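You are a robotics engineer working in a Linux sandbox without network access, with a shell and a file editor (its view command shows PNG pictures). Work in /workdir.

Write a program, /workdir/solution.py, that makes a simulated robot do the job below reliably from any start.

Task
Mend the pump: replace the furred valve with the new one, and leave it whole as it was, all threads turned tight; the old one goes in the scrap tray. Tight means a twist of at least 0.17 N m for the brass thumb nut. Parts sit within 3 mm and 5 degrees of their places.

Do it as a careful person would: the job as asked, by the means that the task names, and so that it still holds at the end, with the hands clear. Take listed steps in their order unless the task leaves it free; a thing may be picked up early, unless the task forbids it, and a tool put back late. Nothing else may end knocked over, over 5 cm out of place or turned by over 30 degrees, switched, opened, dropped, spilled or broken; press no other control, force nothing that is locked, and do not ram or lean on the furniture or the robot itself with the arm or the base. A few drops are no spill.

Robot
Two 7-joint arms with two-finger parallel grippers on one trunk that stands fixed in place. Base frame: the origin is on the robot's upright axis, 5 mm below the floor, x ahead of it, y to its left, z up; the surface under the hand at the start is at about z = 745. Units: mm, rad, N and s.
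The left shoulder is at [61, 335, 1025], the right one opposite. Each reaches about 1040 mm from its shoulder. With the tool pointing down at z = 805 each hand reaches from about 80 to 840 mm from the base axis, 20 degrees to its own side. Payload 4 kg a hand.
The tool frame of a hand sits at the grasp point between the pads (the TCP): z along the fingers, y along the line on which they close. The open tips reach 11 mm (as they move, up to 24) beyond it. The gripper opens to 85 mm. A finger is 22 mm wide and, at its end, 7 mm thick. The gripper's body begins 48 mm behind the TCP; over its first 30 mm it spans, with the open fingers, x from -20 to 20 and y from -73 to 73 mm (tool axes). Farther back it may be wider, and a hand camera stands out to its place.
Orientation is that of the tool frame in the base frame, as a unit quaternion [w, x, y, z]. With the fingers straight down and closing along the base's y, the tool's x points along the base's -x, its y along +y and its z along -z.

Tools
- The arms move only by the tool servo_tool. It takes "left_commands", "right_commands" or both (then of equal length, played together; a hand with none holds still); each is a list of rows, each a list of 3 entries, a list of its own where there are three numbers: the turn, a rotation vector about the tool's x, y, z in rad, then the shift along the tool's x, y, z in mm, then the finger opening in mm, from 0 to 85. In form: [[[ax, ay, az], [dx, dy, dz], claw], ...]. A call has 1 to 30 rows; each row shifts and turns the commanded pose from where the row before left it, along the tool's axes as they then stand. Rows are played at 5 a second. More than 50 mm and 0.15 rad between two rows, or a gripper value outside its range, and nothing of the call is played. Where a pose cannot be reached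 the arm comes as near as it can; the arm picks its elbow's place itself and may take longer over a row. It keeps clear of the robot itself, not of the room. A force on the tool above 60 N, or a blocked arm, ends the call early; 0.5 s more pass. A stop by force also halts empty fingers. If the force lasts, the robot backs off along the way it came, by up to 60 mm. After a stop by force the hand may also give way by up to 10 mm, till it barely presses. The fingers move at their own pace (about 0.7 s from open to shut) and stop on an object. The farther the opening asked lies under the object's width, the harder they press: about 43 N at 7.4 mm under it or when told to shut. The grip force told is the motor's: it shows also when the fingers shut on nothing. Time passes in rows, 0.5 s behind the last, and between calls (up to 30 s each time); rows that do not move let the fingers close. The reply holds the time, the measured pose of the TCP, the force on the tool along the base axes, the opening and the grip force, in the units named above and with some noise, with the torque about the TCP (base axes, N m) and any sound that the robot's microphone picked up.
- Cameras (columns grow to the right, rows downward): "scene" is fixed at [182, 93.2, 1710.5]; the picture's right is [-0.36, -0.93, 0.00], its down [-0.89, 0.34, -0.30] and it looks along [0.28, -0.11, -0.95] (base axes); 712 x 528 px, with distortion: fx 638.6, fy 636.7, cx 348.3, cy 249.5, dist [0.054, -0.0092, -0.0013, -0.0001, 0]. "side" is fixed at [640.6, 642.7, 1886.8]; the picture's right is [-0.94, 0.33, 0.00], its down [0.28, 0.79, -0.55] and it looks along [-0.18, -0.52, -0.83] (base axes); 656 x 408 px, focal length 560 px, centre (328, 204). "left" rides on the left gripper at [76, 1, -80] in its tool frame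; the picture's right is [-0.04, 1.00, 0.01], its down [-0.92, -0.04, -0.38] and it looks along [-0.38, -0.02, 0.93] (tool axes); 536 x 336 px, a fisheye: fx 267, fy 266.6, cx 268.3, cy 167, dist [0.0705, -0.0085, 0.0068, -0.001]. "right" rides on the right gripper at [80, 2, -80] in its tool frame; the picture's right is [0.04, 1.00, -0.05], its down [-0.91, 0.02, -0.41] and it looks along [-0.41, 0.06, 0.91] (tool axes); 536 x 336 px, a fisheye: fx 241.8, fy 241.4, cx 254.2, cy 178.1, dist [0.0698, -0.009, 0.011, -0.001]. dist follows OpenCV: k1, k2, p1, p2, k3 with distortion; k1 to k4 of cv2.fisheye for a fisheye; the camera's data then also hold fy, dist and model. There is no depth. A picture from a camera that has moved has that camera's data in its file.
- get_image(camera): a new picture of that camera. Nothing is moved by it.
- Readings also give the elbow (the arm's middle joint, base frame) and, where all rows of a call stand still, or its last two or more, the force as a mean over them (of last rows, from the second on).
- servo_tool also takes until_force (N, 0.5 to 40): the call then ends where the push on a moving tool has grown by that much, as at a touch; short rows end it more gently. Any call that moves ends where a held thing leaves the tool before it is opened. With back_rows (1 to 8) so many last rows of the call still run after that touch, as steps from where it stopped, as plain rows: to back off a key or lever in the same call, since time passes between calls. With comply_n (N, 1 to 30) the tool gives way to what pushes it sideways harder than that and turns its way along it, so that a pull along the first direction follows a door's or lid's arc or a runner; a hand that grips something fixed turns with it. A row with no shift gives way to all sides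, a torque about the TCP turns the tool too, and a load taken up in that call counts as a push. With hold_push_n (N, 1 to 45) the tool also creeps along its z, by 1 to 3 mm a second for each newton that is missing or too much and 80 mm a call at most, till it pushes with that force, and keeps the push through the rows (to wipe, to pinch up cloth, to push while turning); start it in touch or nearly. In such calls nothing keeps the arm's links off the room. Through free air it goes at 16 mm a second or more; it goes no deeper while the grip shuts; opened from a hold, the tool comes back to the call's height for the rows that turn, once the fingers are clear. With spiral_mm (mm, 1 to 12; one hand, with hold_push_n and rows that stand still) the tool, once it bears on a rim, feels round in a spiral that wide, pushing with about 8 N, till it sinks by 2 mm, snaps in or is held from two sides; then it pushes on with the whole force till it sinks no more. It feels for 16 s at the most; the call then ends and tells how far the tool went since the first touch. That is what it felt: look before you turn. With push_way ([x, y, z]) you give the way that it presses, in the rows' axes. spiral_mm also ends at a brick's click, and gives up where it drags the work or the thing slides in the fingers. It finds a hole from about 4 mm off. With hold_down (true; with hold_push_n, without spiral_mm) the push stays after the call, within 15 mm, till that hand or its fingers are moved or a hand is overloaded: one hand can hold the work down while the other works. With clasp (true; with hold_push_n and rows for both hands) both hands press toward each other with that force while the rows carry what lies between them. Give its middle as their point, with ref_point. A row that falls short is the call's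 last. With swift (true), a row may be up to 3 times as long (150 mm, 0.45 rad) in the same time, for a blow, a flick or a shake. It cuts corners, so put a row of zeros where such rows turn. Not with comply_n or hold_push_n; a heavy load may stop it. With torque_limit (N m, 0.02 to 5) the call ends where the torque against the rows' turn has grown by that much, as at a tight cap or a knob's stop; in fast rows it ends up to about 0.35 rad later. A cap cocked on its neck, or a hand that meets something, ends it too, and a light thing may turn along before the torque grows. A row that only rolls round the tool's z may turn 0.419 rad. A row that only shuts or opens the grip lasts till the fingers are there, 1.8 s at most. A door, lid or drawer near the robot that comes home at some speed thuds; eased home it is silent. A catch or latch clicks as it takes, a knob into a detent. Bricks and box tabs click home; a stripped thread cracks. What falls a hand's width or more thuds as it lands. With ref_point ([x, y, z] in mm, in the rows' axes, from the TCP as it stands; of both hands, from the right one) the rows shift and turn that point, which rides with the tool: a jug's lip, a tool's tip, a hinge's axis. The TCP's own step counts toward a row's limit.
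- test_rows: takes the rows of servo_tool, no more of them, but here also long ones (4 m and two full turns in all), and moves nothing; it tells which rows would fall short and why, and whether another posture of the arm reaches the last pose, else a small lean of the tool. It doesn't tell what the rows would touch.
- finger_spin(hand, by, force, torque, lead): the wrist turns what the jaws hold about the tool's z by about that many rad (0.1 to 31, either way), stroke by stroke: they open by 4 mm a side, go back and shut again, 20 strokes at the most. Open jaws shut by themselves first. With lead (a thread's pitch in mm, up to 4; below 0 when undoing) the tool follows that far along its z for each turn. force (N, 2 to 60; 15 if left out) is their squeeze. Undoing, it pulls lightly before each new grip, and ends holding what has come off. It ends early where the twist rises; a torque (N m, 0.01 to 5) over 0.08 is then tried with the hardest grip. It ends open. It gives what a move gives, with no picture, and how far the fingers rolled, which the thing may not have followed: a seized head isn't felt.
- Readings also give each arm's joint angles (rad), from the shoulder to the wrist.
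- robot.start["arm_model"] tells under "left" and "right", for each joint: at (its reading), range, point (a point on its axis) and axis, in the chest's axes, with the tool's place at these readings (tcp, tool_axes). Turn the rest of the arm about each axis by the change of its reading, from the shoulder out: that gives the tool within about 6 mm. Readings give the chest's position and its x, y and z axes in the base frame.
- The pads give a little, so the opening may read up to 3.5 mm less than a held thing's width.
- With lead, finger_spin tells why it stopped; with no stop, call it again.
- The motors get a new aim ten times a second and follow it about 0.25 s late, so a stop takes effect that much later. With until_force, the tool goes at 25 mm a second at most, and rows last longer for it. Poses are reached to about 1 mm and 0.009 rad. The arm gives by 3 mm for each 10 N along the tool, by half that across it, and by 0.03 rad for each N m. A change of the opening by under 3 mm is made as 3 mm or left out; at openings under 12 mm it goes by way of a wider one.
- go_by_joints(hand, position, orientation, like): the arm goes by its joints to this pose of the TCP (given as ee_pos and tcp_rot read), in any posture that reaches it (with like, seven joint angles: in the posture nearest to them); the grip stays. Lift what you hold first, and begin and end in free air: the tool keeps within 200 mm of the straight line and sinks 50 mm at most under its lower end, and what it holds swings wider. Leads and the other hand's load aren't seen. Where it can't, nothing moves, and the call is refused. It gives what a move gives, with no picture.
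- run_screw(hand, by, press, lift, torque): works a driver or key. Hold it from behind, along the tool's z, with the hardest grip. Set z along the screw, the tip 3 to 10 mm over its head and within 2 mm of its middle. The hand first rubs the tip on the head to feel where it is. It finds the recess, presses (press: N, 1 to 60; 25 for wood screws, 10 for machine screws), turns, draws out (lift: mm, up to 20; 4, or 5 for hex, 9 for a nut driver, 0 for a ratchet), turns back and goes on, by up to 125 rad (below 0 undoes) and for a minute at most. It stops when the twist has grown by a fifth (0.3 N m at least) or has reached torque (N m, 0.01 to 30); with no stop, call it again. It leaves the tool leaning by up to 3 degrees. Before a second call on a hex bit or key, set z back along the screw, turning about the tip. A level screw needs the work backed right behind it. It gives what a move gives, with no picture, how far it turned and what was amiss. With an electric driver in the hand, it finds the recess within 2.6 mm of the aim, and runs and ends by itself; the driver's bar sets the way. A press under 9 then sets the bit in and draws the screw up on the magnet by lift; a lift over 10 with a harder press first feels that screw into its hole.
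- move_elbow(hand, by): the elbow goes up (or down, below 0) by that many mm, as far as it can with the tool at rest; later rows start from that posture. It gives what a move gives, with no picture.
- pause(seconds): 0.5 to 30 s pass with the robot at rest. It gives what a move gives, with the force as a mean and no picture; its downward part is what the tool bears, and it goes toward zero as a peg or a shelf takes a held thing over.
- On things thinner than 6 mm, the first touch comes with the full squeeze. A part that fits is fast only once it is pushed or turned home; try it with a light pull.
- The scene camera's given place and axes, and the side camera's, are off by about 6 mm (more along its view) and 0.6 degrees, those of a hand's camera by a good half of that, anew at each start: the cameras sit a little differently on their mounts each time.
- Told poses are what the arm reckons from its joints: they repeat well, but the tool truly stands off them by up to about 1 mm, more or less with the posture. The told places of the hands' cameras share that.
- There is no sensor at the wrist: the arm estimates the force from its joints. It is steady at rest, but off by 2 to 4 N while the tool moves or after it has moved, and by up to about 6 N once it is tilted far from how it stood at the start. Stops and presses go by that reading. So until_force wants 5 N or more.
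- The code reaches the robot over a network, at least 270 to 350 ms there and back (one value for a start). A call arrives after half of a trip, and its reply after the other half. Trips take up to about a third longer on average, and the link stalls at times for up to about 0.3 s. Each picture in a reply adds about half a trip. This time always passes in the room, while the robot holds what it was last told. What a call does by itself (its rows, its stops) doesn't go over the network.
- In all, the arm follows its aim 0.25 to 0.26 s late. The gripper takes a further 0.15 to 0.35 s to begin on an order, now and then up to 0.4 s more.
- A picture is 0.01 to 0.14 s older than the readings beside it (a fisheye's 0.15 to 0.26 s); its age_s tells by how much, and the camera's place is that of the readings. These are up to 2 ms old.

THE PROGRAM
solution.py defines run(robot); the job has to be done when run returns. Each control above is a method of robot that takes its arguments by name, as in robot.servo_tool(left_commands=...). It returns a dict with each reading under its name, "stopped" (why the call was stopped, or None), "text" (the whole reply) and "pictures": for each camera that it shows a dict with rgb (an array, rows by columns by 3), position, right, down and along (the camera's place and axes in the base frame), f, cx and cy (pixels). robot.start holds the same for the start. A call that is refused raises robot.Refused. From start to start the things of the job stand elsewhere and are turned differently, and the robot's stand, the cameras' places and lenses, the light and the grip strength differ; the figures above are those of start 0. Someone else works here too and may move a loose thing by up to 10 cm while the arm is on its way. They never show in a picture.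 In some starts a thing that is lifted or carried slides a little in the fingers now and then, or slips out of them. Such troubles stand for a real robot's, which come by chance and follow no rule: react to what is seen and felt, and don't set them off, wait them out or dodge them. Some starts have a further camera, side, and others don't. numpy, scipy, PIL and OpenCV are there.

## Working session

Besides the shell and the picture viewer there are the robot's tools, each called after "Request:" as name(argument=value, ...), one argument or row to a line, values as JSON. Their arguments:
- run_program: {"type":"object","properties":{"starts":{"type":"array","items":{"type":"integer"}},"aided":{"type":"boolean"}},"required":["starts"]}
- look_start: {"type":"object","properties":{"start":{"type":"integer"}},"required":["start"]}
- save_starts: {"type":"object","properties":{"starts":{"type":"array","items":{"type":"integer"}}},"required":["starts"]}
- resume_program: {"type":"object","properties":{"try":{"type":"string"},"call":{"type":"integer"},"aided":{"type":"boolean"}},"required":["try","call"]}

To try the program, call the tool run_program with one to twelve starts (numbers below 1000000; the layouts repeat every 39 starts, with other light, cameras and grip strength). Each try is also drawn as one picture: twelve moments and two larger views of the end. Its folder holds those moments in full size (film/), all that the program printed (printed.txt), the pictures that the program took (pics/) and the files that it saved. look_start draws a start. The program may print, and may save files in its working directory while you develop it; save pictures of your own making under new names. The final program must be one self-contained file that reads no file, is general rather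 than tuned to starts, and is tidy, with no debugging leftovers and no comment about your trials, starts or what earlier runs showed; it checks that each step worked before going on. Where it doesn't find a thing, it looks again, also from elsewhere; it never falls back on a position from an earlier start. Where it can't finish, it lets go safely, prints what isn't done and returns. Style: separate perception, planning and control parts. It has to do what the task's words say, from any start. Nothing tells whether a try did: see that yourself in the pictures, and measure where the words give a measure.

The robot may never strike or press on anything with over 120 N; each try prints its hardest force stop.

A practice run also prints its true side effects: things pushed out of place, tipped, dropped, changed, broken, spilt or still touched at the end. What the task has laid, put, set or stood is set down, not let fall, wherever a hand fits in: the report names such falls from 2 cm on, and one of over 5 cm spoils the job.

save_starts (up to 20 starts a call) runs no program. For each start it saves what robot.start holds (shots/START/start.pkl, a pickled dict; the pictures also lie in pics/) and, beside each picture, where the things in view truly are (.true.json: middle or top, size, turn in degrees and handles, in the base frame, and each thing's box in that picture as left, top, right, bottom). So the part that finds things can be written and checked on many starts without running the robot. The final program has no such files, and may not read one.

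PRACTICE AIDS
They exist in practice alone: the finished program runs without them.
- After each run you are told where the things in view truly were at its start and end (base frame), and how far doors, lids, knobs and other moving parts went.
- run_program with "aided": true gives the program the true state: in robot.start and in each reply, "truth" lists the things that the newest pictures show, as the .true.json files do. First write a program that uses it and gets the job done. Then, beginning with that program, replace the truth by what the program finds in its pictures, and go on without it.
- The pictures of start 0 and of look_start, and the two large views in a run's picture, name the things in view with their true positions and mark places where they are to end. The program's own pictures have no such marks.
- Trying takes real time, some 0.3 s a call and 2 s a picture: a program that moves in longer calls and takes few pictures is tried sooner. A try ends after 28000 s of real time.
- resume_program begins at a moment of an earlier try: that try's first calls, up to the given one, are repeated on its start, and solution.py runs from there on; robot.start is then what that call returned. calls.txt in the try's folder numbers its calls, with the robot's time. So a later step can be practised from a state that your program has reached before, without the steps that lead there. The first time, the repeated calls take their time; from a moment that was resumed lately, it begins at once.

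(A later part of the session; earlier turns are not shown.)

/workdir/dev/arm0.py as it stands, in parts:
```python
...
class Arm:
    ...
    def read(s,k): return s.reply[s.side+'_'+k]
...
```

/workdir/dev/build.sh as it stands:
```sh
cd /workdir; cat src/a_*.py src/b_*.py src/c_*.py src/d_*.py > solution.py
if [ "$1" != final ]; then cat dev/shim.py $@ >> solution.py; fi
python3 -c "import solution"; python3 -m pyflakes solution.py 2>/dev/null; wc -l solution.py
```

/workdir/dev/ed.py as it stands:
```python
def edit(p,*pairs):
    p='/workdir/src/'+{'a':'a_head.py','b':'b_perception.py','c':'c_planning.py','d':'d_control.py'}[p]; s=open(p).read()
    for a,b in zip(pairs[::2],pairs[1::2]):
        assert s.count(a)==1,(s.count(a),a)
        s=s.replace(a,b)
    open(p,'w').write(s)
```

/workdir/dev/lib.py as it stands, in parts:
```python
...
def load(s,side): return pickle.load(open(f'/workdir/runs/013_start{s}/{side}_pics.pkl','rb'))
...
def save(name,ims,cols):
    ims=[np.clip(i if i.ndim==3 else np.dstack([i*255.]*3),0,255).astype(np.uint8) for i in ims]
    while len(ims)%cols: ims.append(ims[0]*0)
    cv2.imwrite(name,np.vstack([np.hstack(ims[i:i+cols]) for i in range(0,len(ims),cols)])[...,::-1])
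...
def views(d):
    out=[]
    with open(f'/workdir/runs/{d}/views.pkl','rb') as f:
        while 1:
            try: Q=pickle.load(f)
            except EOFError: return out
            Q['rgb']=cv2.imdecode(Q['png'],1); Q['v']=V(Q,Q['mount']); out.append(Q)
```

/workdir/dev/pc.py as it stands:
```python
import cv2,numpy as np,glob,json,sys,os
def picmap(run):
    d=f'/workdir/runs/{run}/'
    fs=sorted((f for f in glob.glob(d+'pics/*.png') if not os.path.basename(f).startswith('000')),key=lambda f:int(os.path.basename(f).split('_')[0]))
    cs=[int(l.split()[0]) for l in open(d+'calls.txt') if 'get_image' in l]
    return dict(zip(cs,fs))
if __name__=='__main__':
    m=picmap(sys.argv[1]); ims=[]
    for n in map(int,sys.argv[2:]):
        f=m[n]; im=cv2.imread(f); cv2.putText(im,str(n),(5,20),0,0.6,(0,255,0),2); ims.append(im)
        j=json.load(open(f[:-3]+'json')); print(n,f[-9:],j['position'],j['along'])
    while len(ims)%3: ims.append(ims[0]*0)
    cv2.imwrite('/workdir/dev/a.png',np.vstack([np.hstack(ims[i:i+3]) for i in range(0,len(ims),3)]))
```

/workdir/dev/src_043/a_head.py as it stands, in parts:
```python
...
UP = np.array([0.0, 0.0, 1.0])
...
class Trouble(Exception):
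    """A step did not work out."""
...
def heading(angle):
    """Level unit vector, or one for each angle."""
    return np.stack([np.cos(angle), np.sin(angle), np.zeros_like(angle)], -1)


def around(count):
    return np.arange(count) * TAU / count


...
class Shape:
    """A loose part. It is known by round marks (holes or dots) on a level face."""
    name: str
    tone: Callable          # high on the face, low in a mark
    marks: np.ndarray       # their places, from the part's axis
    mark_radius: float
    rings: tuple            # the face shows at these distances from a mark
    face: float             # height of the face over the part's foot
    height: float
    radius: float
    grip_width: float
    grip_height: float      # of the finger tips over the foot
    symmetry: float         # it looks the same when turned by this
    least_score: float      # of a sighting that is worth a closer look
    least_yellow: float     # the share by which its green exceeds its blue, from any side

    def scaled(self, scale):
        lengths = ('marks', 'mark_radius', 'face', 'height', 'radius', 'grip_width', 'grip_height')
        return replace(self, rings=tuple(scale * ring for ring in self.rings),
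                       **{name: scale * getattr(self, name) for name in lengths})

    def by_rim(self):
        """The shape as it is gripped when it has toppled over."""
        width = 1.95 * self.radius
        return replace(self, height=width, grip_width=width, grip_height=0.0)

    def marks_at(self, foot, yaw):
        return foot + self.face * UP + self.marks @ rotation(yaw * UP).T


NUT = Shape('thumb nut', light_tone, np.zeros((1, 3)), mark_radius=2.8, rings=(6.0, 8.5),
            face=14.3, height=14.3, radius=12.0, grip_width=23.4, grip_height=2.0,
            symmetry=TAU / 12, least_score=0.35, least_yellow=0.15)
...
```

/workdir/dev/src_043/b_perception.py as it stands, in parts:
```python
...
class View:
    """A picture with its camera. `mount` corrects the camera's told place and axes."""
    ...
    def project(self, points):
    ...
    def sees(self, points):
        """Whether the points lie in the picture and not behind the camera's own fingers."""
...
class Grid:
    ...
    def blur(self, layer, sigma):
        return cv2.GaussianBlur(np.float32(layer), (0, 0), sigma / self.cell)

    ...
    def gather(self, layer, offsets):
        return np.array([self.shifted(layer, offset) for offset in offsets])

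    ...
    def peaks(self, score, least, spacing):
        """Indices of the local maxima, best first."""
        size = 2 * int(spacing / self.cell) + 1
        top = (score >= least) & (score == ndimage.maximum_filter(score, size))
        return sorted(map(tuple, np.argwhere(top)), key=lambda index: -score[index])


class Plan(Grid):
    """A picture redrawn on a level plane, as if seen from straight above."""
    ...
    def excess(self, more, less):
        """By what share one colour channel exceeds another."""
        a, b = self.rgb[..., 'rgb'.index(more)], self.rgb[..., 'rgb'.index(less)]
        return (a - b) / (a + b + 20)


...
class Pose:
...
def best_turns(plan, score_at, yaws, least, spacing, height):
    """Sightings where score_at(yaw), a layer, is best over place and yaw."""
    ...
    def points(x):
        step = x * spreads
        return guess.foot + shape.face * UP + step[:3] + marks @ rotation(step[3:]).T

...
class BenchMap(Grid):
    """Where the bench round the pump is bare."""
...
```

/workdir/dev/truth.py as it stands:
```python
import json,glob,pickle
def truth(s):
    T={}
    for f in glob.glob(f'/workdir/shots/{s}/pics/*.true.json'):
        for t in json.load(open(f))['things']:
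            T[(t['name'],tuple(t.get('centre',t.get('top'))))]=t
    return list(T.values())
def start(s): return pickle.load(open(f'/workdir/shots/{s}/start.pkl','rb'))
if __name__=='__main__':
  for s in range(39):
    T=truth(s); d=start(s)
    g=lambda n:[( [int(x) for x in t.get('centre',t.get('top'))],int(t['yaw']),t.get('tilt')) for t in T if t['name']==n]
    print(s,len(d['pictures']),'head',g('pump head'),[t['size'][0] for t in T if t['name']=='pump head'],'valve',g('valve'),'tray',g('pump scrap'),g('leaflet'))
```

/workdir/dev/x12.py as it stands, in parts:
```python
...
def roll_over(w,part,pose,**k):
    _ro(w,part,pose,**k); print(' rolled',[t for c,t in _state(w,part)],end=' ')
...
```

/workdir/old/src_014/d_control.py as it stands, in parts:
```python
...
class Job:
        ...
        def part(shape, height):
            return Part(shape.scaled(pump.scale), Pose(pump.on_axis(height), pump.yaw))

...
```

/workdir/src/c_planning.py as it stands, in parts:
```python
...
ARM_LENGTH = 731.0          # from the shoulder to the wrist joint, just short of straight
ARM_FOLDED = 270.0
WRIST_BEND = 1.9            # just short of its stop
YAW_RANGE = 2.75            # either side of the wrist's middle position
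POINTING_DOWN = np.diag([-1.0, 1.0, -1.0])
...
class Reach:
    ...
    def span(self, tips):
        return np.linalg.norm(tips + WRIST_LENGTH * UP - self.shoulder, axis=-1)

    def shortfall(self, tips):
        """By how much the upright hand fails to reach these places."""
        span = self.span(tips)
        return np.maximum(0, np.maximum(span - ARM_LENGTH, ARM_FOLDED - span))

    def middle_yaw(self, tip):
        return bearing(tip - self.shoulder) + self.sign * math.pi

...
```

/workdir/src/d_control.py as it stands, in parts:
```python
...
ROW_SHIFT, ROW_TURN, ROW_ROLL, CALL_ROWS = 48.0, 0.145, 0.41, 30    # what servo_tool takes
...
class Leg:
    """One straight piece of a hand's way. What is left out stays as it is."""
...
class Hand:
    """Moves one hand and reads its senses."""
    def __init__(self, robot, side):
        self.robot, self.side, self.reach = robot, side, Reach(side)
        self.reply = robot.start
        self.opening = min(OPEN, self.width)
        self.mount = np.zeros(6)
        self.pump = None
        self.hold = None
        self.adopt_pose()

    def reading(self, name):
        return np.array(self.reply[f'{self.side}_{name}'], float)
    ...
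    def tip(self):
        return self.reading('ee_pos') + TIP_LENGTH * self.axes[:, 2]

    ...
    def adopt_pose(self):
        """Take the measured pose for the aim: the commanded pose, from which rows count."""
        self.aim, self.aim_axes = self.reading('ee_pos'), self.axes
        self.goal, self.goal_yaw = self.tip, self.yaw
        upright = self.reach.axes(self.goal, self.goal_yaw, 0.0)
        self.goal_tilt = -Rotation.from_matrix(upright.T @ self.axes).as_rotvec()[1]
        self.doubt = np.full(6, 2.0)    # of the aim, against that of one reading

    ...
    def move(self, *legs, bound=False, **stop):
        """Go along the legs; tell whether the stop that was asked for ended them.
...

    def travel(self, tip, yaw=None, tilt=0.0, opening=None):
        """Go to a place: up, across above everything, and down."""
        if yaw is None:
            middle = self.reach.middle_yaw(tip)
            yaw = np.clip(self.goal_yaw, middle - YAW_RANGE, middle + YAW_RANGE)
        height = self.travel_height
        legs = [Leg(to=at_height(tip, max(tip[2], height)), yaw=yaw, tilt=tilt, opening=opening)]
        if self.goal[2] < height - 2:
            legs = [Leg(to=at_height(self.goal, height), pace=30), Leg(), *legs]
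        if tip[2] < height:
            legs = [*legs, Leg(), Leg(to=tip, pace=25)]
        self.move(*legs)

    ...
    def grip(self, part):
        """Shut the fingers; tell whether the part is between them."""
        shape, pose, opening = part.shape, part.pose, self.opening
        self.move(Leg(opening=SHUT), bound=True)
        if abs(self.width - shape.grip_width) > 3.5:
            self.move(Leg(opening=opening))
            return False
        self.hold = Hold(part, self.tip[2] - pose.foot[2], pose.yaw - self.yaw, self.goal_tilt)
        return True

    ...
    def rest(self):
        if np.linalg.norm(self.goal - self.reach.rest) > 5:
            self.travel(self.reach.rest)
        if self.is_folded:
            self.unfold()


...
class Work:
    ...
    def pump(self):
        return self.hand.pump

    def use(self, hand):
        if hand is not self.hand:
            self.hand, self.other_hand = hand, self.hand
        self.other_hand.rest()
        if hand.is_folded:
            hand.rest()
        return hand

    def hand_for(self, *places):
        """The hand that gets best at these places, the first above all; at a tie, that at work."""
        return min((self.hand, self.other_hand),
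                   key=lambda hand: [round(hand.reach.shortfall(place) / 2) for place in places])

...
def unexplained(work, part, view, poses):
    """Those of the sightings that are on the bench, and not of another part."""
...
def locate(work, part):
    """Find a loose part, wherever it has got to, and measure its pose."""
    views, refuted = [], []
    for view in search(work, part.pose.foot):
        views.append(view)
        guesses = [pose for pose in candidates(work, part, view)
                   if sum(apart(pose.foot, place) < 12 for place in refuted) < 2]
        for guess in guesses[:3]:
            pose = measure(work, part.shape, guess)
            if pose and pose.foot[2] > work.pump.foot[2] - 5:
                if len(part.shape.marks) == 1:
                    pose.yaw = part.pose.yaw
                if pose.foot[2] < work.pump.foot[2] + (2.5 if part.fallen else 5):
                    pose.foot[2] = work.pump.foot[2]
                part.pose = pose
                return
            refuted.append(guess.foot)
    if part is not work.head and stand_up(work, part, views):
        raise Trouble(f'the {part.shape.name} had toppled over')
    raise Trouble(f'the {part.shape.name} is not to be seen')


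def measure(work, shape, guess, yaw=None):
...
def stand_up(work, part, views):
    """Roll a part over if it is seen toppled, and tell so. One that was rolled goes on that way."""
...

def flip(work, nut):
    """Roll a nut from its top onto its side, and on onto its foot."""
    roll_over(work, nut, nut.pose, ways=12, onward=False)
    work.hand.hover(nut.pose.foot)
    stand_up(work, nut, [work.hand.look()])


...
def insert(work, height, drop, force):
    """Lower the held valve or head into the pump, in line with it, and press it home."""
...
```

View /workdir/runs/047_start39015/film.png

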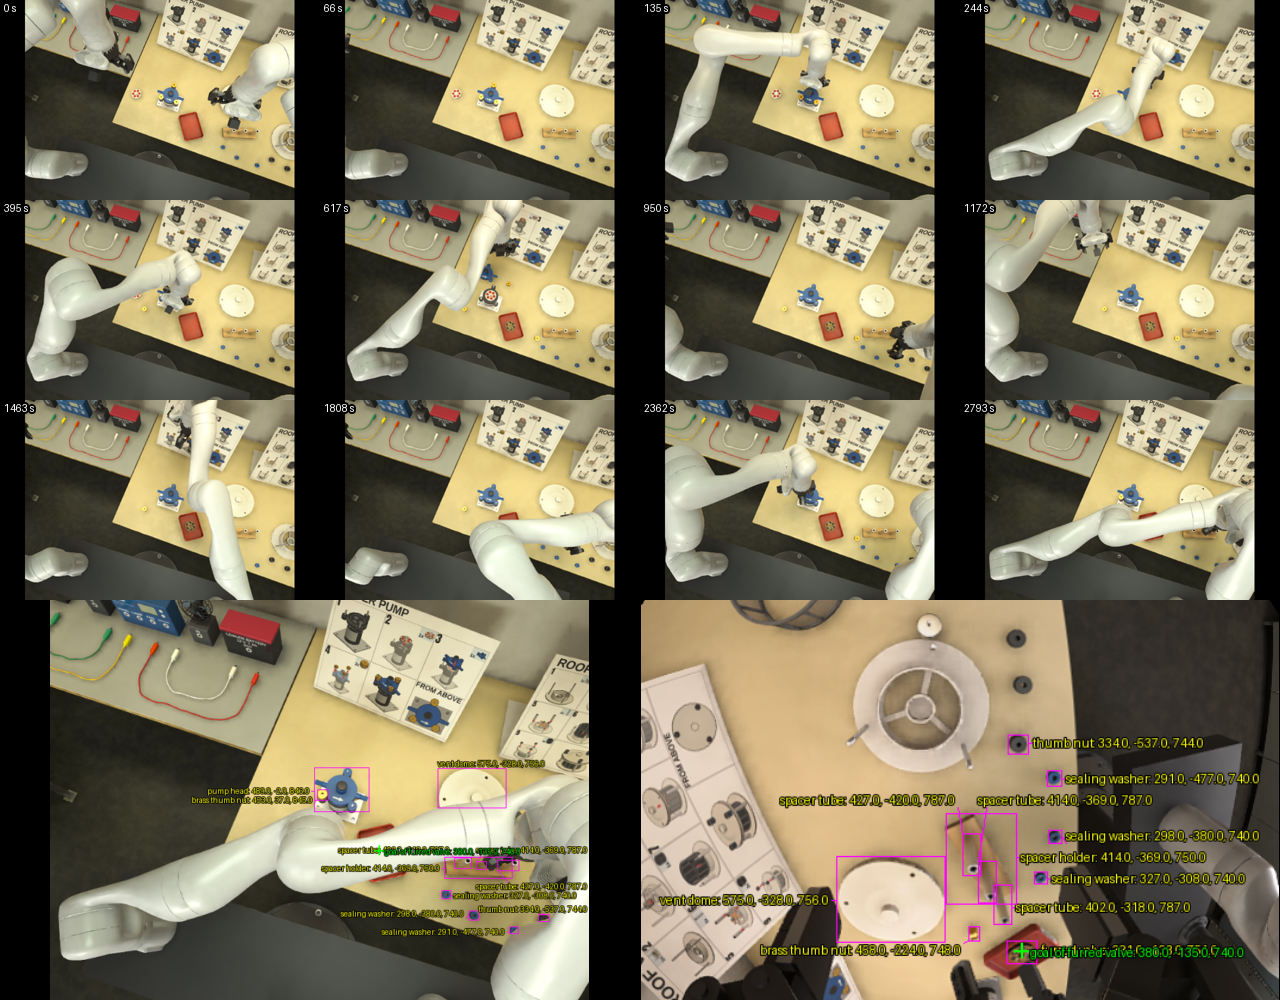

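```bash
cd /workdir; cp -r src dev/src_047; cp solution.py dev/solution_047.py; awk 'NR>=975 && NR<=1075 {printf "%s:%s:%s ", $1,$2,substr($4,1,2)}' runs/047_start39015/calls.txt
```

```text
975:2503.2:se 976:2505.8:se 977:2507.0:se 978:2508.5:se 979:2509.9:se 980:2512.7:se 981:2514.1:se 982:2515.6:se 983:2517.0:se 984:2518.4:se 985:2521.7:se 986:2525.0:se 987:2526.5:se 988:2530.0:se 989:2530.3:ge 990:2535.2:se 991:2535.5:ge 992:2537.2:se 993:2537.6:ge 994:2544.6:se 995:2545.8:se 996:2546.1:ge 997:2552.2:se 998:2552.5:ge 999:2554.8:se 1000:2555.1:ge 1001:2562.5:se 1002:2563.8:se 1003:2565.0:se 1004:2567.3:se 1005:2568.7:se 1006:2570.5:se 1007:2574.9:se 1008:2576.2:se 1009:2577.4:se 1010:2580.5:se 1011:2582.3:se 1012:2584.4:se 1013:2586.0:se 1014:2587.4:se 1015:2590.8:se 1016:2591.1:ge 1017:2594.8:se 1018:2595.1:ge 1019:2597.8:se 1020:2599.0:se 1021:2600.0:se 1022:2602.0:se 1023:2603.2:se 1024:2603.6:ge 1025:2609.2:se 1026:2610.4:se 1027:2611.4:se 1028:2613.6:se 1029:2613.9:ge 1030:2618.2:se 1031:2618.6:ge 1032:2620.8:se 1033:2622.1:se 1034:2623.1:se 1035:2624.3:se 1036:2624.6:ge 1037:2628.1:se 1038:2628.4:ge 1039:2630.2:se 1040:2630.6:ge 1041:2632.2:se 1042:2632.5:ge 1043:2634.9:se 1044:2636.2:se 1045:2638.0:se 1046:2641.0:se 1047:2642.2:se 1048:2642.5:ge 1049:2645.6:se 1050:2646.0:ge 1051:2648.3:se 1052:2649.5:se 1053:2650.6:se 1054:2651.8:se 1055:2652.1:ge 1056:2655.7:se 1057:2656.0:ge 1058:2657.8:se 1059:2658.1:ge 1060:2659.7:se 1061:2660.0:ge 1062:2662.4:se 1063:2663.7:se 1064:2664.8:se 1065:2667.7:se 1066:2668.0:ge 1067:2671.1:se 1068:2671.4:ge 1069:2673.6:se 1070:2674.8:se 1071:2675.9:se 1072:2677.2:se 1073:2677.6:ge 1074:2681.2:se 1075:2681.5:ge 
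```

```bash
cd /workdir; awk 'NR>=1076 {printf "%s:%s:%s ", $1,$2,substr($4,1,1)}' runs/047_start39015/calls.txt; cat > dev/x11.py <<'E'

def _run(robot):
    print(robot.start['text'][:1500])
    hand=Hand(robot,'left')
    print('tip',hand.tip,'yaw',hand.yaw,'tilt',hand.goal_tilt,'mid',hand.reach.middle_yaw(hand.tip),'short',hand.reach.shortfall(hand.tip))
    for _ in range(3):
        try: hand.rest(); print('rested'); break
        except Trouble as t: print(t)
E
sh dev/build.sh dev/x11.py
```

```text
1076:2683.2:s 1077:2683.5:g 1078:2685.1:s 1079:2685.4:g 1080:2688.0:s 1081:2689.2:s 1082:2690.3:s 1083:2691.3:s 1084:2692.5:s 1085:2693.6:s 1086:2694.6:s 1087:2695.8:s 1088:2696.8:s 1089:2697.9:s 1090:2699.1:s 1091:2700.1:s 1092:2701.2:s 1093:2702.4:s 1094:2703.5:s 1095:2704.5:s 1096:2705.7:s 1097:2706.8:s 1098:2707.8:s 1099:2709.0:s 1100:2710.0:s 1101:2711.1:s 1102:2712.3:s 1103:2713.3:s 1104:2714.4:s 1105:2715.6:s 1106:2716.6:s 1107:2717.7:s 1108:2718.9:s 1109:2719.9:s 1110:2721.0:s 1111:2722.2:s 1112:2723.2:s 1113:2724.2:s 1114:2725.5:s 1115:2726.6:s 1116:2727.6:s 1117:2728.8:s 1118:2729.8:s 1119:2730.9:s 1120:2732.1:s 1121:2733.2:s 1122:2734.2:s 1123:2735.4:s 1124:2736.5:s 1125:2737.5:s 1126:2738.8:s 1127:2739.8:s 1128:2740.8:s 1129:2742.1:s 1130:2743.1:s 1131:2744.1:s 1132:2745.3:s 1133:2746.4:s 1134:2747.4:s 1135:2748.7:s 1136:2749.7:s 1137:2750.8:s 1138:2752.0:s 1139:2753.1:s 1140:2754.1:s 1141:2755.3:s 1142:2756.4:s 1143:2757.4:s 1144:2758.6:s 1145:2759.6:s 1146:2760.7:s 1147:2761.9:s 1148:2762.9:s 1149:2763.9:s 1150:2765.2:s 1151:2766.3:s 1152:2767.3:s 1153:2768.6:s 1154:2769.6:s 1155:2770.7:s 1156:2771.9:s 1157:2772.9:s 1158:2773.9:s 1159:2775.2:s 1160:2776.2:s 1161:2777.3:s 1162:2778.5:s 1163:2779.5:s 1164:2780.6:s 1165:2781.8:s 1166:2782.8:s 1167:2783.9:s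 1168:2785.1:s 1169:2786.2:s 1170:2787.2:s 1171:2788.4:s 1172:2789.5:s 1173:2790.5:s 1174:2791.7:s 1175:2792.8:s 1998 solution.py
```

Request:
resume_program(
  try="047_start39015",
  call=1175,
  aided=true,
)

```text
start 39015: the program ran to its end; ended at 2803 s after 9 calls; force stops 0; side effects: none; picture: runs/048_start39015/film.png
truly, at the start (base frame, mm): valve middle [467.0, 175.0, 747.0], turned 108.0 degrees; pump head middle [488.0, -2.0, 846.0], turned -93.0 degrees; brass thumb nut middle [526.0, -4.0, 845.0], turned -93.0 degrees; brass thumb nut middle [453.0, 37.0, 845.0], turned -161.0 degrees; brass thumb nut middle [449.0, -36.0, 846.0], turned -98.0 degrees; pump scrap top [380.0, -135.0, 740.0], turned -60.0 degrees; spacer tube middle [402.0, -318.0, 787.0], turned -76.0 degrees; spacer tube middle [414.0, -369.0, 787.0], turned -76.0 degrees; scrap tray middle [380.0, -135.0, 748.0], turned -60.0 degrees; spacer tube middle [427.0, -420.0, 787.0], turned -76.0 degrees; sealing washer middle [327.0, -308.0, 740.0], turned -93.0 degrees; spacer holder middle [414.0, -369.0, 750.0], turned -76.0 degrees; vent dome middle [575.0, -328.0, 756.0], turned -107.0 degrees; sealing washer middle [298.0, -380.0, 740.0], turned -57.0 degrees
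truly, at the end (base frame, mm): valve middle [480.0, -2.0, 830.0], turned 86.0 degrees; pump head middle [489.0, -2.0, 846.0], turned -93.0 degrees; brass thumb nut middle [500.0, -36.0, 751.0], turned -63.0 degrees; brass thumb nut middle [453.0, 37.0, 845.0], turned -30.0 degrees; brass thumb nut middle [458.0, -224.0, 748.0], turned -86.0 degrees; furred valve middle [381.0, -133.0, 751.0], turned -99.0 degrees; pump scrap top [380.0, -135.0, 740.0], turned -60.0 degrees; spacer tube middle [414.0, -369.0, 787.0], turned -76.0 degrees; spacer tube middle [427.0, -420.0, 787.0], turned -76.0 degrees; spacer tube middle [402.0, -318.0, 787.0], turned -76.0 degrees; spacer holder middle [414.0, -369.0, 750.0], turned -76.0 degrees; sealing washer middle [327.0, -308.0, 740.0], turned -93.0 degrees; sealing washer middle [298.0, -380.0, 740.0], turned -57.0 degrees; vent dome middle [575.0, -328.0, 756.0], turned -107.0 degrees; sealing washer middle [291.0, -477.0, 740.0], turned -150.0 degrees; thumb nut middle [334.0, -537.0, 744.0], turned -143.0 degrees
clock: 2792.8
left_ee_pos: [424.6, -368.0, 945.8]
left_tcp_rot: [0.013, -0.385, 0.911, -0.147]
left_ft_force: [0.7, -1.1, -0.4]
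left_torque: [0.33, 0.13, 0.14]
left_gripper_width: 85.2
left_grasp_force: 0.0
left_joint angles: [1.023, 1.215, -0.791, 0.222, 0.775, 1.471, 1.161]
left_elbow: [271.0, -0.9, 1175.9]
right_ee_pos: [429.2, -579.2, 1064.2]
right_tcp_rot: [0.001, -0.643, 0.766, -0.001]
right_ft_force: [-3.6, 0.6, 0.0]
right_torque: [-0.2, -0.74, 0.03]
right_gripper_width: 85.2
right_grasp_force: 0.1
right_joint angles: [0.22, 0.703, 1.588, 1.435, -0.71, 1.684, -0.468]
right_elbow: [332.9, -280.9, 1341.9]
left joints allow a turn about the tool's z of: [1.92, 0.0]
chest position: [0.0, -0.0, 1024.9]
chest axes: [[1.0, 0.0, 0.0], [0.0, 1.0, 0.0], [0.0, 0.0, 1.0]]
tip [ 427.9 -374.2  922.8] yaw 0.7996933767139214 tilt 0.0009716947037116003 mid 2.0522222690274177 short 96.49100646472243
the left arm falls short of its aim
the left arm falls short of its aim
the left arm falls short of its aim
real 5 s, clock 2803, calls 9
```

```bash
cd /workdir && cut -c1-420 runs/048_start39015/log.txt
```

```text
   1 2793.8     . l 30 [ 428.  -374.2  922.8] y46 l17.0 F [ 0.5 -1.  -0.3] T 0.15 w 85.2 g 0.0 q [ 1.   1.2 -0.8  0.2  0.8  1.5  1.2] left hand out of reach, approached as far as the arm can: row 1 (row 1: the arm would meet the other arm; shor
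   2 2795.0     . l 2 [ 427.9 -374.2  922.8] y46 l17.0 F [ 0.7 -1.1 -0.3] T 0.15 w 85.2 g 0.0 q [ 1.   1.2 -0.8  0.2  0.8  1.5  1.2]
   3 2796.1     . l 1 [ 427.9 -374.2  922.8] y46 l17.0 F [ 0.6 -1.  -0.3] T 0.15 w 85.2 g 0.1 q [ 1.   1.2 -0.8  0.2  0.8  1.5  1.2]
   4 2797.1     . l 30 [ 428.  -374.2  922.8] y46 l17.0 F [ 0.5 -1.  -0.3] T 0.15 w 85.2 g 0.1 q [ 1.   1.2 -0.8  0.2  0.8  1.5  1.2] left hand out of reach, approached as far as the arm can: row 1 (row 1: the arm would meet the other arm; shor
   5 2798.4     . l 2 [ 427.9 -374.2  922.8] y46 l17.0 F [ 0.6 -1.  -0.4] T 0.14 w 85.2 g 0.0 q [ 1.   1.2 -0.8  0.2  0.8  1.5  1.2]
   6 2799.4     . l 1 [ 427.9 -374.2  922.8] y46 l17.0 F [ 0.7 -0.9 -0.1] T 0.14 w 85.2 g 0.0 q [ 1.   1.2 -0.8  0.2  0.8  1.5  1.2]
   7 2800.5     . l 30 [ 428.  -374.2  922.8] y46 l17.0 F [ 0.8 -1.1 -0.3] T 0.13 w 85.2 g 0.0 q [ 1.   1.2 -0.8  0.2  0.8  1.5  1.2] left hand out of reach, approached as far as the arm can: row 1 (row 1: the arm would meet the other arm; shor
   8 2801.7     . l 2 [ 427.9 -374.2  922.8] y46 l17.0 F [ 0.7 -1.1 -0.4] T 0.14 w 85.2 g 0.2 q [ 1.   1.2 -0.8  0.2  0.8  1.5  1.2]
   9 2802.7     . l 1 [ 427.9 -374.2  922.8] y46 l17.0 F [ 0.9 -1.  -0.4] T 0.13 w 85.2 g 0.1 q [ 1.   1.2 -0.8  0.2  0.8  1.5  1.2]
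```

```bash
cd /workdir; grep -c "meet the other arm" runs/0[2-4]*/log.txt | grep -v ':0'; grep -h "meet the other arm" runs/0[2-4]*/log.txt | cut -c13-62 | sort -u | head -20
python - <<'E'
import glob,re,numpy as np
m=[]
for f in sorted(glob.glob('/workdir/runs/0[34]*/log.txt')):
    c=[(-1 if s=='l' else 1)*float(v.split()[1]) for s,v in re.findall(r' \. ([lr]) \d+ \[([^\]]*)\]',open(f).read())]
    if len(c)>250: m.append(round(max(c)))
print(sorted(m))
E
cat > dev/t10.py <<'E'
import sys; sys.path.insert(0,'/workdir/dev')
from lib import *
from pc import picmap
import json
def cview(f):
    P=json.load(open(f[:-3]+'json')); P['rgb']=cv2.imread(f)[...,::-1]; return View(P)
if __name__=='__main__':
    m=picmap('047_start39015'); nut=np.array([500,-36,751.]); ims=[]
    for c,f in m.items():
        if 330<c<420:
            v=cview(f)
            if v.sees(nut) and (v.position-nut)[:2]@[21,-34]>0:
                u,w=v.project(nut).round().astype(int); im=np.pad(v.rgb,((40,40),(40,40),(0,0)))[w:w+80,u:u+80]
                im=cv2.resize(im,None,fx=3,fy=3,interpolation=cv2.INTER_CUBIC); cv2.putText(im,str(c),(3,15),0,.5,(0,255,0)); ims.append(im)
    print(len(ims)); save('/workdir/dev/a.png',ims[:18],6)
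E
cd dev; python t10.py
```

```text
runs/048_start39015/log.txt:3
    . l 30 [ 428.  -374.2  922.8] y46 l17.0 F [ 0.
[86, 87, 93, 94, 94, 97, 102, 103, 104, 105, 107, 107, 108, 110, 112, 114, 117, 119, 119, 124, 124, 125, 126, 129, 130, 135, 137, 137, 138, 139, 150, 151, 152, 152, 154, 155, 161, 165, 165, 168, 170, 171, 181, 182, 187, 189, 214, 236, 259, 294, 402]
21
```

View /workdir/dev/a.png

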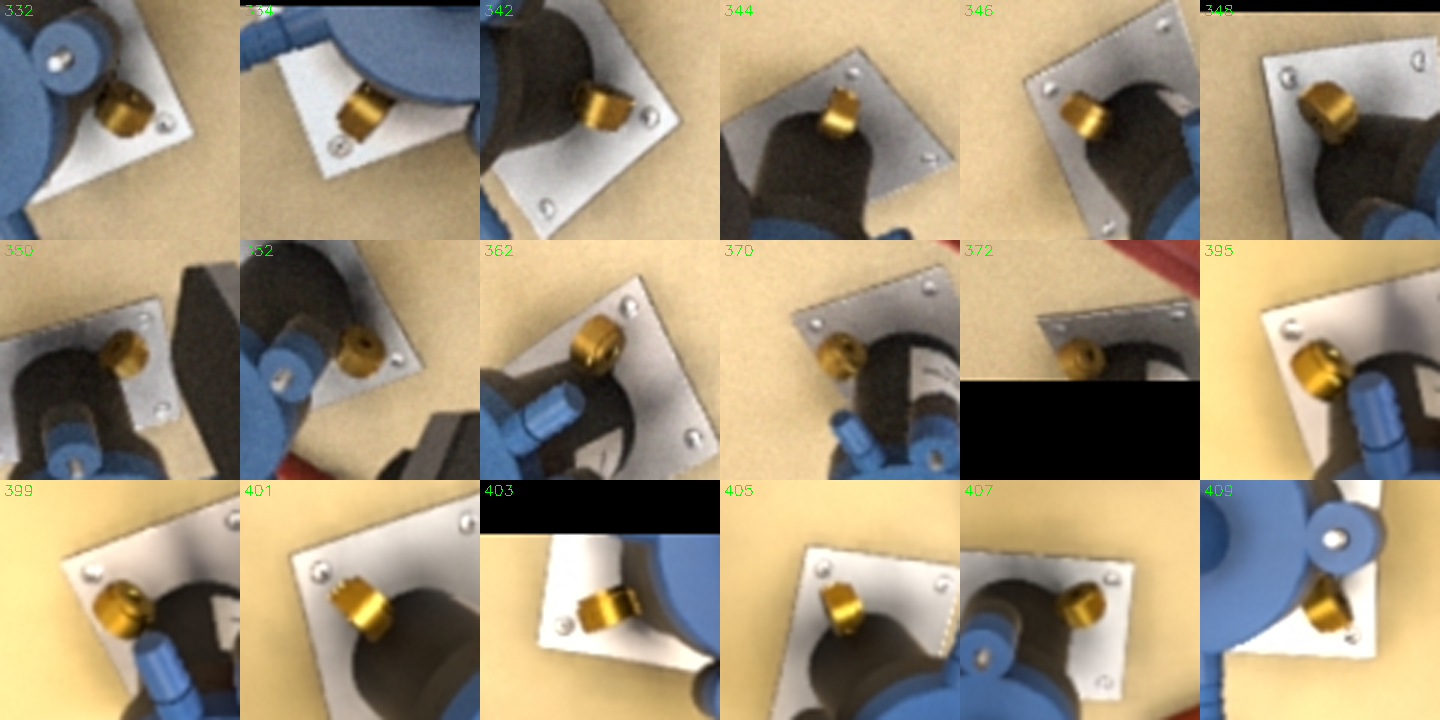

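```bash
cd /workdir/dev && python - <<'E'
from ed import edit
edit('b','''def agreed(sightings, within):
''','''def find_brass(views, nut, centre, half):
    """Sightings of a nut however it lies: spots of its size that are deep yellow in many views."""
    plans = [Plan(view, centre + nut.radius * UP, half, 2.0) for view in views]
    votes = sum(plan.seen & (plan.excess('g', 'b') > 0.36) for plan in plans)
    grid, share = plans[0], votes / (2 + sum(plan.seen for plan in plans))
    ring = grid.gather(share, 2 * nut.radius * heading(around(16))).max(0)
    score = grid.blur(share, 0.4 * nut.radius) - grid.blur(ring, 0.4 * nut.radius)
    return best_turns(grid, lambda yaw: score, [0.0], 0.03, nut.radius, nut.radius)


def agreed(sightings, within):
''')
E
cat > t11.py <<'E'
from t10 import *
def sets():
    for run,lo,hi,foot in (('047_start39015',326,400,[479,-2,736.]),('043_start35127',130,200,[485,-56,740.]),('043_start35116',402,470,[579,66,731.]),('038_start27306',400,480,None)):
        if foot is None: foot=[486,-57,739.]
        yield run,[cview(f) for c,f in picmap(run).items() if lo<c<hi],np.array(foot)
    for d in sorted(glob.glob('/workdir/runs/0[2-4]*/views.pkl')):
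        run=d.split('/')[3]
        if int(run[:3])<22 or open(d[:-9]+'log.txt').read().count(' search ')<22: continue
        Q=views(run); i=[k for k,q in enumerate(Q) if q['tag']=='search' and q['tip'][2]>q['pump']['foot'][2]+200][:24]
        if len(i)>8: yield run,[Q[k]['v'] for k in i],Q[i[0]]['pump']['foot']
def fb(views,nut,centre,half,th):
    plans = [Plan(view, centre + nut.radius * UP, half, 2.0) for view in views]
    votes = sum(plan.seen & (plan.excess('g', 'b') > th) for plan in plans)
    grid=plans[0]; share = grid.blur(votes / (2 + sum(plan.seen for plan in plans)),0.4*nut.radius)
    ring = grid.gather(share, 2 * nut.radius * heading(around(16))).max(0)
    return ' '.join('(%d,%d %.2f/%.2f)'%(*grid.points[i][:2],share[i],ring[i]) for i in grid.peaks(share,0.12,12)[:6])
for run,vs,foot in sets():
    print(run,len(vs),fb(vs,NUT,foot,400,0.36))
E
python t11.py
```

```text
047_start39015 34 (401,110 0.40/0.02) (363,-272 0.36/0.10) (501,-36 0.32/0.01) (765,330 0.15/0.02)
043_start35127 33 (549,62 0.32/0.06)
043_start35116 29 (435,92 0.57/0.03)
038_start27306 26 (360,-103 0.44/0.05) (376,-373 0.31/0.19) (398,-441 0.19/0.16) (524,-171 0.18/0.14) (588,-171 0.15/0.09)
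022_start141 24 (314,-54 0.55/0.04) (404,123 0.39/0.03) (818,-46 0.14/0.05) (728,-182 0.13/0.02)
022_start747 24 (353,-91 0.58/0.02)
023_start17 24 (474,-89 0.46/0.05) (784,-123 0.16/0.02) (924,168 0.16/0.07) (768,-49 0.14/0.03) (618,-11 0.12/0.07)
023_start23 24 (652,32 0.76/0.03)
023_start27 24 (623,68 0.48/0.00)
023_start31 24 (554,-113 0.64/0.03)
023_start6 24 (563,61 0.50/0.05)
024_start16 20 (522,196 0.57/0.05)
024_start17 20 (468,-93 0.42/0.07) (784,-123 0.16/0.02) (766,-49 0.15/0.02) (602,-35 0.12/0.05)
024_start180 24 (442,129 0.38/0.05)
024_start27 24 
024_start6 24 (562,53 0.51/0.04)
025_start1413 14 (533,-311 0.15/0.11) (521,-105 0.14/0.10) (509,-315 0.13/0.12) (639,-133 0.12/0.10)
026_start3911 24 (344,-303 0.37/0.05) (458,-117 0.28/0.02) (496,26 0.19/0.01)
027_start10 24 (647,32 0.57/0.04) (583,-381 0.16/0.13) (609,-387 0.16/0.13) (415,-93 0.13/0.07)
028_start22 24 (492,153 0.61/0.05)
029_start13 24 (619,-203 0.83/0.04) (549,-159 0.76/0.06) (523,-59 0.71/0.02)
029_start16 24 (451,112 0.53/0.02) (697,166 0.49/0.03) (451,22 0.34/0.04)
029_start17 24 (454,-153 0.60/0.02) (474,-93 0.54/0.01) (586,132 0.45/0.01) (766,-53 0.16/0.02) (784,-125 0.15/0.03)
029_start18 24 (447,-252 0.70/0.06) (473,93 0.65/0.02) (541,39 0.55/0.02)
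029_start19 24 (543,-54 0.76/0.02) (527,-308 0.74/0.04) (335,-210 0.67/0.02)
029_start20 24 (542,-62 0.56/0.02) (576,-126 0.54/0.05) (720,117 0.47/0.03)
029_start23 24 (460,106 0.78/0.04) (640,-103 0.78/0.06) (634,-29 0.68/0.02)
029_start4 24 (630,20 0.56/0.04) (376,52 0.54/0.02) (452,-137 0.51/0.01)
030_start18 24 (447,-252 0.72/0.07) (475,93 0.59/0.02) (541,39 0.54/0.01) (353,-162 0.16/0.03)
030_start4 24 (450,-137 0.58/0.04) (628,22 0.54/0.05) (376,52 0.50/0.03)
031_start7825 24 (286,-437 0.56/0.03) (606,18 0.13/0.07)
035_start19526 24 (376,104 0.65/0.02) (338,-69 0.62/0.04) (728,-187 0.22/0.12) (718,-251 0.20/0.08) (848,34 0.17/0.05) (356,-231 0.16/0.16)
036_start23403 24 (526,225 0.48/0.02) (460,191 0.38/0.02) (428,-46 0.38/0.04) (614,-124 0.20/0.17) (660,-28 0.17/0.14) (558,-124 0.14/0.15)
```

```bash
cd /workdir/dev && python - <<'E'
from ed import edit
edit('a','''    least_yellow: float     # the share by which its green exceeds its blue, from any side
''','''    least_yellow: float     # the share by which its green exceeds its blue, from any side
    grip_slack: float = 3.5     # by which the width in the fingers may differ
''',
'''        return replace(self, height=width, grip_width=width, grip_height=0.0)
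''','''        return replace(self, height=width, grip_width=width, grip_height=0.0, grip_slack=width / 2)
''')
edit('b','''    votes = sum(plan.seen & (plan.excess('g', 'b') > 0.36) for plan in plans)
    grid, share = plans[0], votes / (2 + sum(plan.seen for plan in plans))
    ring = grid.gather(share, 2 * nut.radius * heading(around(16))).max(0)
    score = grid.blur(share, 0.4 * nut.radius) - grid.blur(ring, 0.4 * nut.radius)
    return best_turns(grid, lambda yaw: score, [0.0], 0.03, nut.radius, nut.radius)
''','''    grid, votes = plans[0], sum(plan.seen & (plan.excess('g', 'b') > 0.36) for plan in plans)
    share = grid.blur(votes / (2 + sum(plan.seen for plan in plans)), 0.4 * nut.radius)
    score = share - grid.gather(share, 2 * nut.radius * heading(around(16))).max(0)
    return best_turns(grid, lambda yaw: score, [0.0], 0.18, nut.radius, nut.radius)
''')
edit('c','''ARM_FOLDED = 270.0
''','''ARM_FOLDED = 270.0
ARM_CROSSING = 240.0        # further over on the other side, it may meet the resting arm
''',
'''        span = self.span(tips)
        return np.maximum(0, np.maximum(span - ARM_LENGTH, ARM_FOLDED - span))
''','''        span, crossing = self.span(tips), -self.sign * tips[..., 1]
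        return np.max([span - ARM_LENGTH, ARM_FOLDED - span, crossing - ARM_CROSSING], 0).clip(0)
''')
edit('d','abs(self.width - shape.grip_width) > 3.5','abs(self.width - shape.grip_width) > shape.grip_slack',
'''            self.adopt_pose()
            self.move(Leg(tilt=self.goal_tilt / 2), bound=True)     # eases the wrist off its stop
''','''            self.back_off()
''',
'''    def travel(self, tip, yaw=None''','''    def back_off(self):
        """Ease an arm that is stuck away from the other one, and its wrist off its stop."""
        if self.reach.sign * self.tip[1] < 0 and self.tip[2] > self.travel_height - 10:
            step = np.array([0, self.reach.sign * ROW_SHIFT / 2, 0]) @ self.axes
            rows = [[[0.0] * 3, step.tolist(), self.opening]] * 3
            self.reply = self.robot.servo_tool(**{f'{self.side}_commands': rows})
        self.adopt_pose()
        self.move(Leg(tilt=self.goal_tilt / 2), bound=True)

    def travel(self, tip, yaw=None''',
'''        for guess in guesses[:3]:
''','''        for guess in guesses[:3]:
            if work.hand.reach.shortfall(guess.foot) > 25:
                work.use(work.hand_for(guess.foot))
''',
'''    if part is not work.head and stand_up(work, part, views):
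        raise Trouble(f'the {part.shape.name} had toppled over')
''','''    if part is not work.head and stand_up(work, part, views):
        raise Trouble(f'the {part.shape.name} had toppled over')
    if part in work.nuts and fish_out(work, part, views):
        raise Trouble(f'the {part.shape.name} had rolled against something')
''',
'''def flip(work, nut):
''','''def fish_out(work, nut, views):
    """Take a nut that shows by its colour alone onto open bench, as it comes, and tell so."""
    poses = find_brass(views, nut.shape, work.pump.foot, BenchMap.HALF)
    poses = unexplained(work, nut, views[0], poses)
    if poses:
        work.use(work.hand_for(poses[0].foot))
        roll_over(work, nut, poses[0], ways=24, onward=False)
    return bool(poses)


def flip(work, nut):
''')
E
cd /workdir; sh dev/build.sh dev/x11.py; awk 'NR>=280 && NR<=335 {printf "%s:%s:%s ", $1,$2,substr($4,1,1)}' runs/047_start39015/calls.txt; grep -n "def _run" -A22 dev/x7.py | head -50
```

```text
2031 solution.py
280:760.2:s 281:760.5:g 282:766.8:s 283:768.0:s 284:768.3:g 285:771.8:s 286:772.1:g 287:776.0:s 288:776.3:g 289:777.9:s 290:778.2:g 291:779.8:s 292:780.1:g 293:783.7:s 294:784.0:g 295:787.3:s 296:787.6:g 297:790.5:s 298:793.9:s 299:794.2:g 300:798.5:s 301:798.8:g 302:802.9:s 303:803.2:g 304:807.4:s 305:807.7:g 306:810.7:s 307:811.0:g 308:815.2:s 309:815.5:g 310:819.6:s 311:819.9:g 312:824.0:s 313:824.3:g 314:849.8:s 315:850.1:g 316:854.5:s 317:854.8:g 318:857.1:s 319:857.5:g 320:861.9:s 321:865.3:s 322:865.6:g 323:868.4:s 324:868.9:g 325:870.9:s 326:871.2:g 327:873.9:s 328:874.2:g 329:878.5:s 330:878.8:g 331:882.8:s 332:883.1:g 333:887.3:s 334:887.6:g 335:889.9:s 7:def _run(robot):
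8-    rng=np.random.default_rng(int(robot.start['left_ee_pos'][0]*100))
9-    w=Work(robot)
10-    for st in STEPS[:4]: attempt(w,free_hand,st.action)
11-    nut=w.nuts[0]; f=w.pump.foot
12-    for kind in ('out','in','base'):
13-        def place(w):
14-            locate_tray(w); t=w.tray; R=rotation(t.yaw*UP)
15-            if kind=='base': opts=[(f+56*heading(a)+4*UP,a+math.pi,0.5) for a in around(12)]
16-            else:
17-                d=17 if kind=='out' else -22
18-                opts=[(at_height(t.foot,f[2]+4*(kind=='in'))+R@(heading(a)*((62,49.5)[k%2]+d)+rng.uniform(-20,20)*heading(a+math.pi/2)),t.yaw+a+b,0.0) for k,a in enumerate(around(4)) for b in (0,math.pi)]
19-            fetch(w,nut,f if kind=='base' else t.foot); h=w.hand; S=w.surroundings(nut)
20-            opts=[(p,h.reach.middle_yaw(p)+wrap(y-h.reach.middle_yaw(p)),ti) for p,y,ti in opts]
21-            p,y,ti=min(opts,key=lambda o:S.stance_cost(h.reach,nut.shape,*o))
22-            if ti: park(w); locate(w,nut); st=S.stance_to_roll_over(h.reach,nut,around(12)); pick_up(w,nut,*st); ti=st[1]
23-            h.travel(p+45*UP-(25*heading(y) if ti else 0),y,ti); h.approach(p+(h.hold.height+2)*UP); h.move(Leg(opening=h.width+5),bound=True); h.hold=None
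24-            h.move(Leg(to=p+45*UP-(25*heading(y) if ti else 0),pace=10))
25-            nut.note_fall(at_height(p,f[2])); print(kind,p.round(),end=' ')
26-        def back(w):
27-            fetch(w,nut,w.pump.studs[0]); nut.spot=None; park(w)
28-        if attempt(w,free_hand,place):
29-            ok=attempt(w,free_hand,back); print('RESULT',ok,_state(w,nut,30))
```

Request:
resume_program(
  try="047_start39015",
  call=1175,
  aided=true,
)

```text
start 39015: the program ran to its end; ended at 2810 s after 12 calls; force stops 0; side effects: none; picture: runs/049_start39015/film.png
truly, at the start (base frame, mm): valve middle [467.0, 175.0, 747.0], turned 108.0 degrees; pump head middle [488.0, -2.0, 846.0], turned -93.0 degrees; brass thumb nut middle [526.0, -4.0, 845.0], turned -93.0 degrees; brass thumb nut middle [453.0, 37.0, 845.0], turned -161.0 degrees; brass thumb nut middle [449.0, -36.0, 846.0], turned -98.0 degrees; pump scrap top [380.0, -135.0, 740.0], turned -60.0 degrees; spacer tube middle [402.0, -318.0, 787.0], turned -76.0 degrees; spacer tube middle [414.0, -369.0, 787.0], turned -76.0 degrees; scrap tray middle [380.0, -135.0, 748.0], turned -60.0 degrees; spacer tube middle [427.0, -420.0, 787.0], turned -76.0 degrees; sealing washer middle [327.0, -308.0, 740.0], turned -93.0 degrees; spacer holder middle [414.0, -369.0, 750.0], turned -76.0 degrees; vent dome middle [575.0, -328.0, 756.0], turned -107.0 degrees; sealing washer middle [298.0, -380.0, 740.0], turned -57.0 degrees
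truly, at the end (base frame, mm): pump head middle [489.0, -2.0, 846.0], turned -93.0 degrees; brass thumb nut middle [500.0, -36.0, 751.0], turned -63.0 degrees; brass thumb nut middle [453.0, 37.0, 845.0], turned -30.0 degrees; brass thumb nut middle [458.0, -224.0, 748.0], turned -86.0 degrees; furred valve middle [381.0, -133.0, 751.0], turned -99.0 degrees; pump scrap top [380.0, -135.0, 740.0], turned -60.0 degrees; spacer tube middle [402.0, -318.0, 787.0], turned -76.0 degrees; spacer tube middle [414.0, -369.0, 787.0], turned -76.0 degrees; scrap tray middle [380.0, -135.0, 748.0], turned -60.0 degrees; sealing washer middle [327.0, -308.0, 740.0], turned -93.0 degrees; spacer holder middle [414.0, -369.0, 750.0], turned -76.0 degrees; spacer tube middle [427.0, -420.0, 787.0], turned -76.0 degrees; vent dome middle [575.0, -328.0, 756.0], turned -107.0 degrees; sealing washer middle [298.0, -380.0, 740.0], turned -57.0 degrees; vent base middle [444.0, -610.0, 785.0], turned -87.0 degrees; thumb nut middle [334.0, -537.0, 744.0], turned -143.0 degrees
clock: 2792.8
left_ee_pos: [424.6, -368.0, 945.8]
left_tcp_rot: [0.013, -0.385, 0.911, -0.147]
left_ft_force: [0.7, -1.1, -0.4]
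left_torque: [0.33, 0.13, 0.14]
left_gripper_width: 85.2
left_grasp_force: 0.0
left_joint angles: [1.023, 1.215, -0.791, 0.222, 0.775, 1.471, 1.161]
left_elbow: [271.0, -0.9, 1175.9]
right_ee_pos: [429.2, -579.2, 1064.2]
right_tcp_rot: [0.001, -0.643, 0.766, -0.001]
right_ft_force: [-3.6, 0.6, 0.0]
right_torque: [-0.2, -0.74, 0.03]
right_gripper_width: 85.2
right_grasp_force: 0.1
right_joint angles: [0.22, 0.703, 1.588, 1.435, -0.71, 1.684, -0.468]
right_elbow: [332.9, -280.9, 1341.9]
left joints allow a turn about the tool's z of: [1.92, 0.0]
chest position: [0.0, -0.0, 1024.9]
chest axes: [[1.0, 0.0, 0.0], [0.0, 1.0, 0.0], [0.0, 0.0, 1.0]]
tip [ 427.9 -374.2  922.8] yaw 0.7996933767139214 tilt 0.0009716947037116003 mid 2.0522222690274177 short 134.1882463067193
the left arm falls short of its aim
the left arm falls short of its aim
the left arm falls short of its aim
real 9 s, clock 2810, calls 12
```

```bash
cd /workdir && cut -c1-240 runs/049_start39015/log.txt
```

```text
   1 2793.8     . l 30 [ 428.  -374.2  922.8] y46 l17.0 F [ 0.6 -1.  -0.3] T 0.15 w 85.2 g 0.0 q [ 1.   1.2 -0.8  0.2  0.8  1.5  1.2] left hand out of reach, approached as far as the arm can: row 1 (row 1: the arm would meet the other arm; 
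   2 2795.0     . l 2 [ 427.9 -374.2  922.8] y46 l17.0 F [ 0.6 -1.  -0.3] T 0.14 w 85.2 g 0.0 q [ 1.   1.2 -0.8  0.2  0.8  1.5  1.2]
   3 2796.1     . l 3 [ 427.7 -370.3  922.8] y46 l17.0 F [ 0.5 -1.1 -2.2] T 0.08 w 85.2 g 0.0 q [ 1.   1.2 -0.9  0.3  0.9  1.5  1.1] left hand out of reach, approached as far as the arm can: row 1 (row 1: the arm would meet the other arm; s
   4 2797.1     . l 1 [ 427.7 -370.4  922.8] y46 l17.0 F [ 0.8 -1.1 -2. ] T 0.05 w 85.2 g 0.1 q [ 1.   1.2 -0.9  0.3  0.9  1.5  1.1]
   5 2798.2     . l 30 [ 427.7 -370.4  922.8] y46 l17.0 F [ 1.1 -1.2 -1.9] T 0.03 w 85.2 g 0.0 q [ 1.   1.2 -0.9  0.3  0.9  1.5  1.1] left hand out of reach, approached as far as the arm can: row 1 (row 1: the arm would meet the other arm; 
   6 2799.4     . l 2 [ 427.7 -370.4  922.8] y46 l17.0 F [ 1.  -0.9 -1.9] T 0.02 w 85.2 g 0.0 q [ 1.   1.2 -0.9  0.3  0.9  1.5  1.1]
   7 2802.4     . l 3 [ 427.2 -298.7  923.8] y46 l16.6 F [ 0.9  0.2 -0.6] T -0.07 w 85.2 g 0.0 q [ 0.7  1.2 -1.4  0.8  1.3  1.5  0.8]
   8 2803.6     . l 2 [ 427.2 -298.9  922.6] y46 l12.1 F [ 1.  -0.3 -0.9] T -0.05 w 85.2 g 0.1 q [ 0.8  1.2 -1.4  0.6  1.3  1.6  0.9] left hand out of reach, approached as far as the arm can: row 2 (row 2: the arm would meet the other arm; 
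   9 2804.7     . l 28 [ 427.3 -298.8  922.9] y46 l12.1 F [ 0.8 -0.6 -0.9] T -0.04 w 85.2 g 0.0 q [ 0.8  1.2 -1.4  0.6  1.3  1.6  0.9] left hand out of reach, approached as far as the arm can: row 1 (row 1: the arm would meet the other arm;
  10 2805.9     . l 2 [ 427.3 -298.8  922.8] y46 l12.1 F [ 1.  -0.6 -0.8] T -0.04 w 85.2 g 0.0 q [ 0.8  1.2 -1.4  0.6  1.3  1.6  0.9]
  11 2808.2     . l 3 [ 426.7 -227.8  922.6] y46 l12.1 F [ 1.2 -1.1 -0.1] T 0.11 w 85.2 g 0.1 q [ 0.5  1.1 -1.5  1.   1.2  1.5  0.8]
  12 2810.2     . l 2 [ 427.8 -227.2  923.6] y46 l2.1 F [0.5 0.6 0.4] T 0.0 w 85.2 g 0.0 q [ 0.7  1.2 -1.4  0.6  1.2  1.8  1. ]
```

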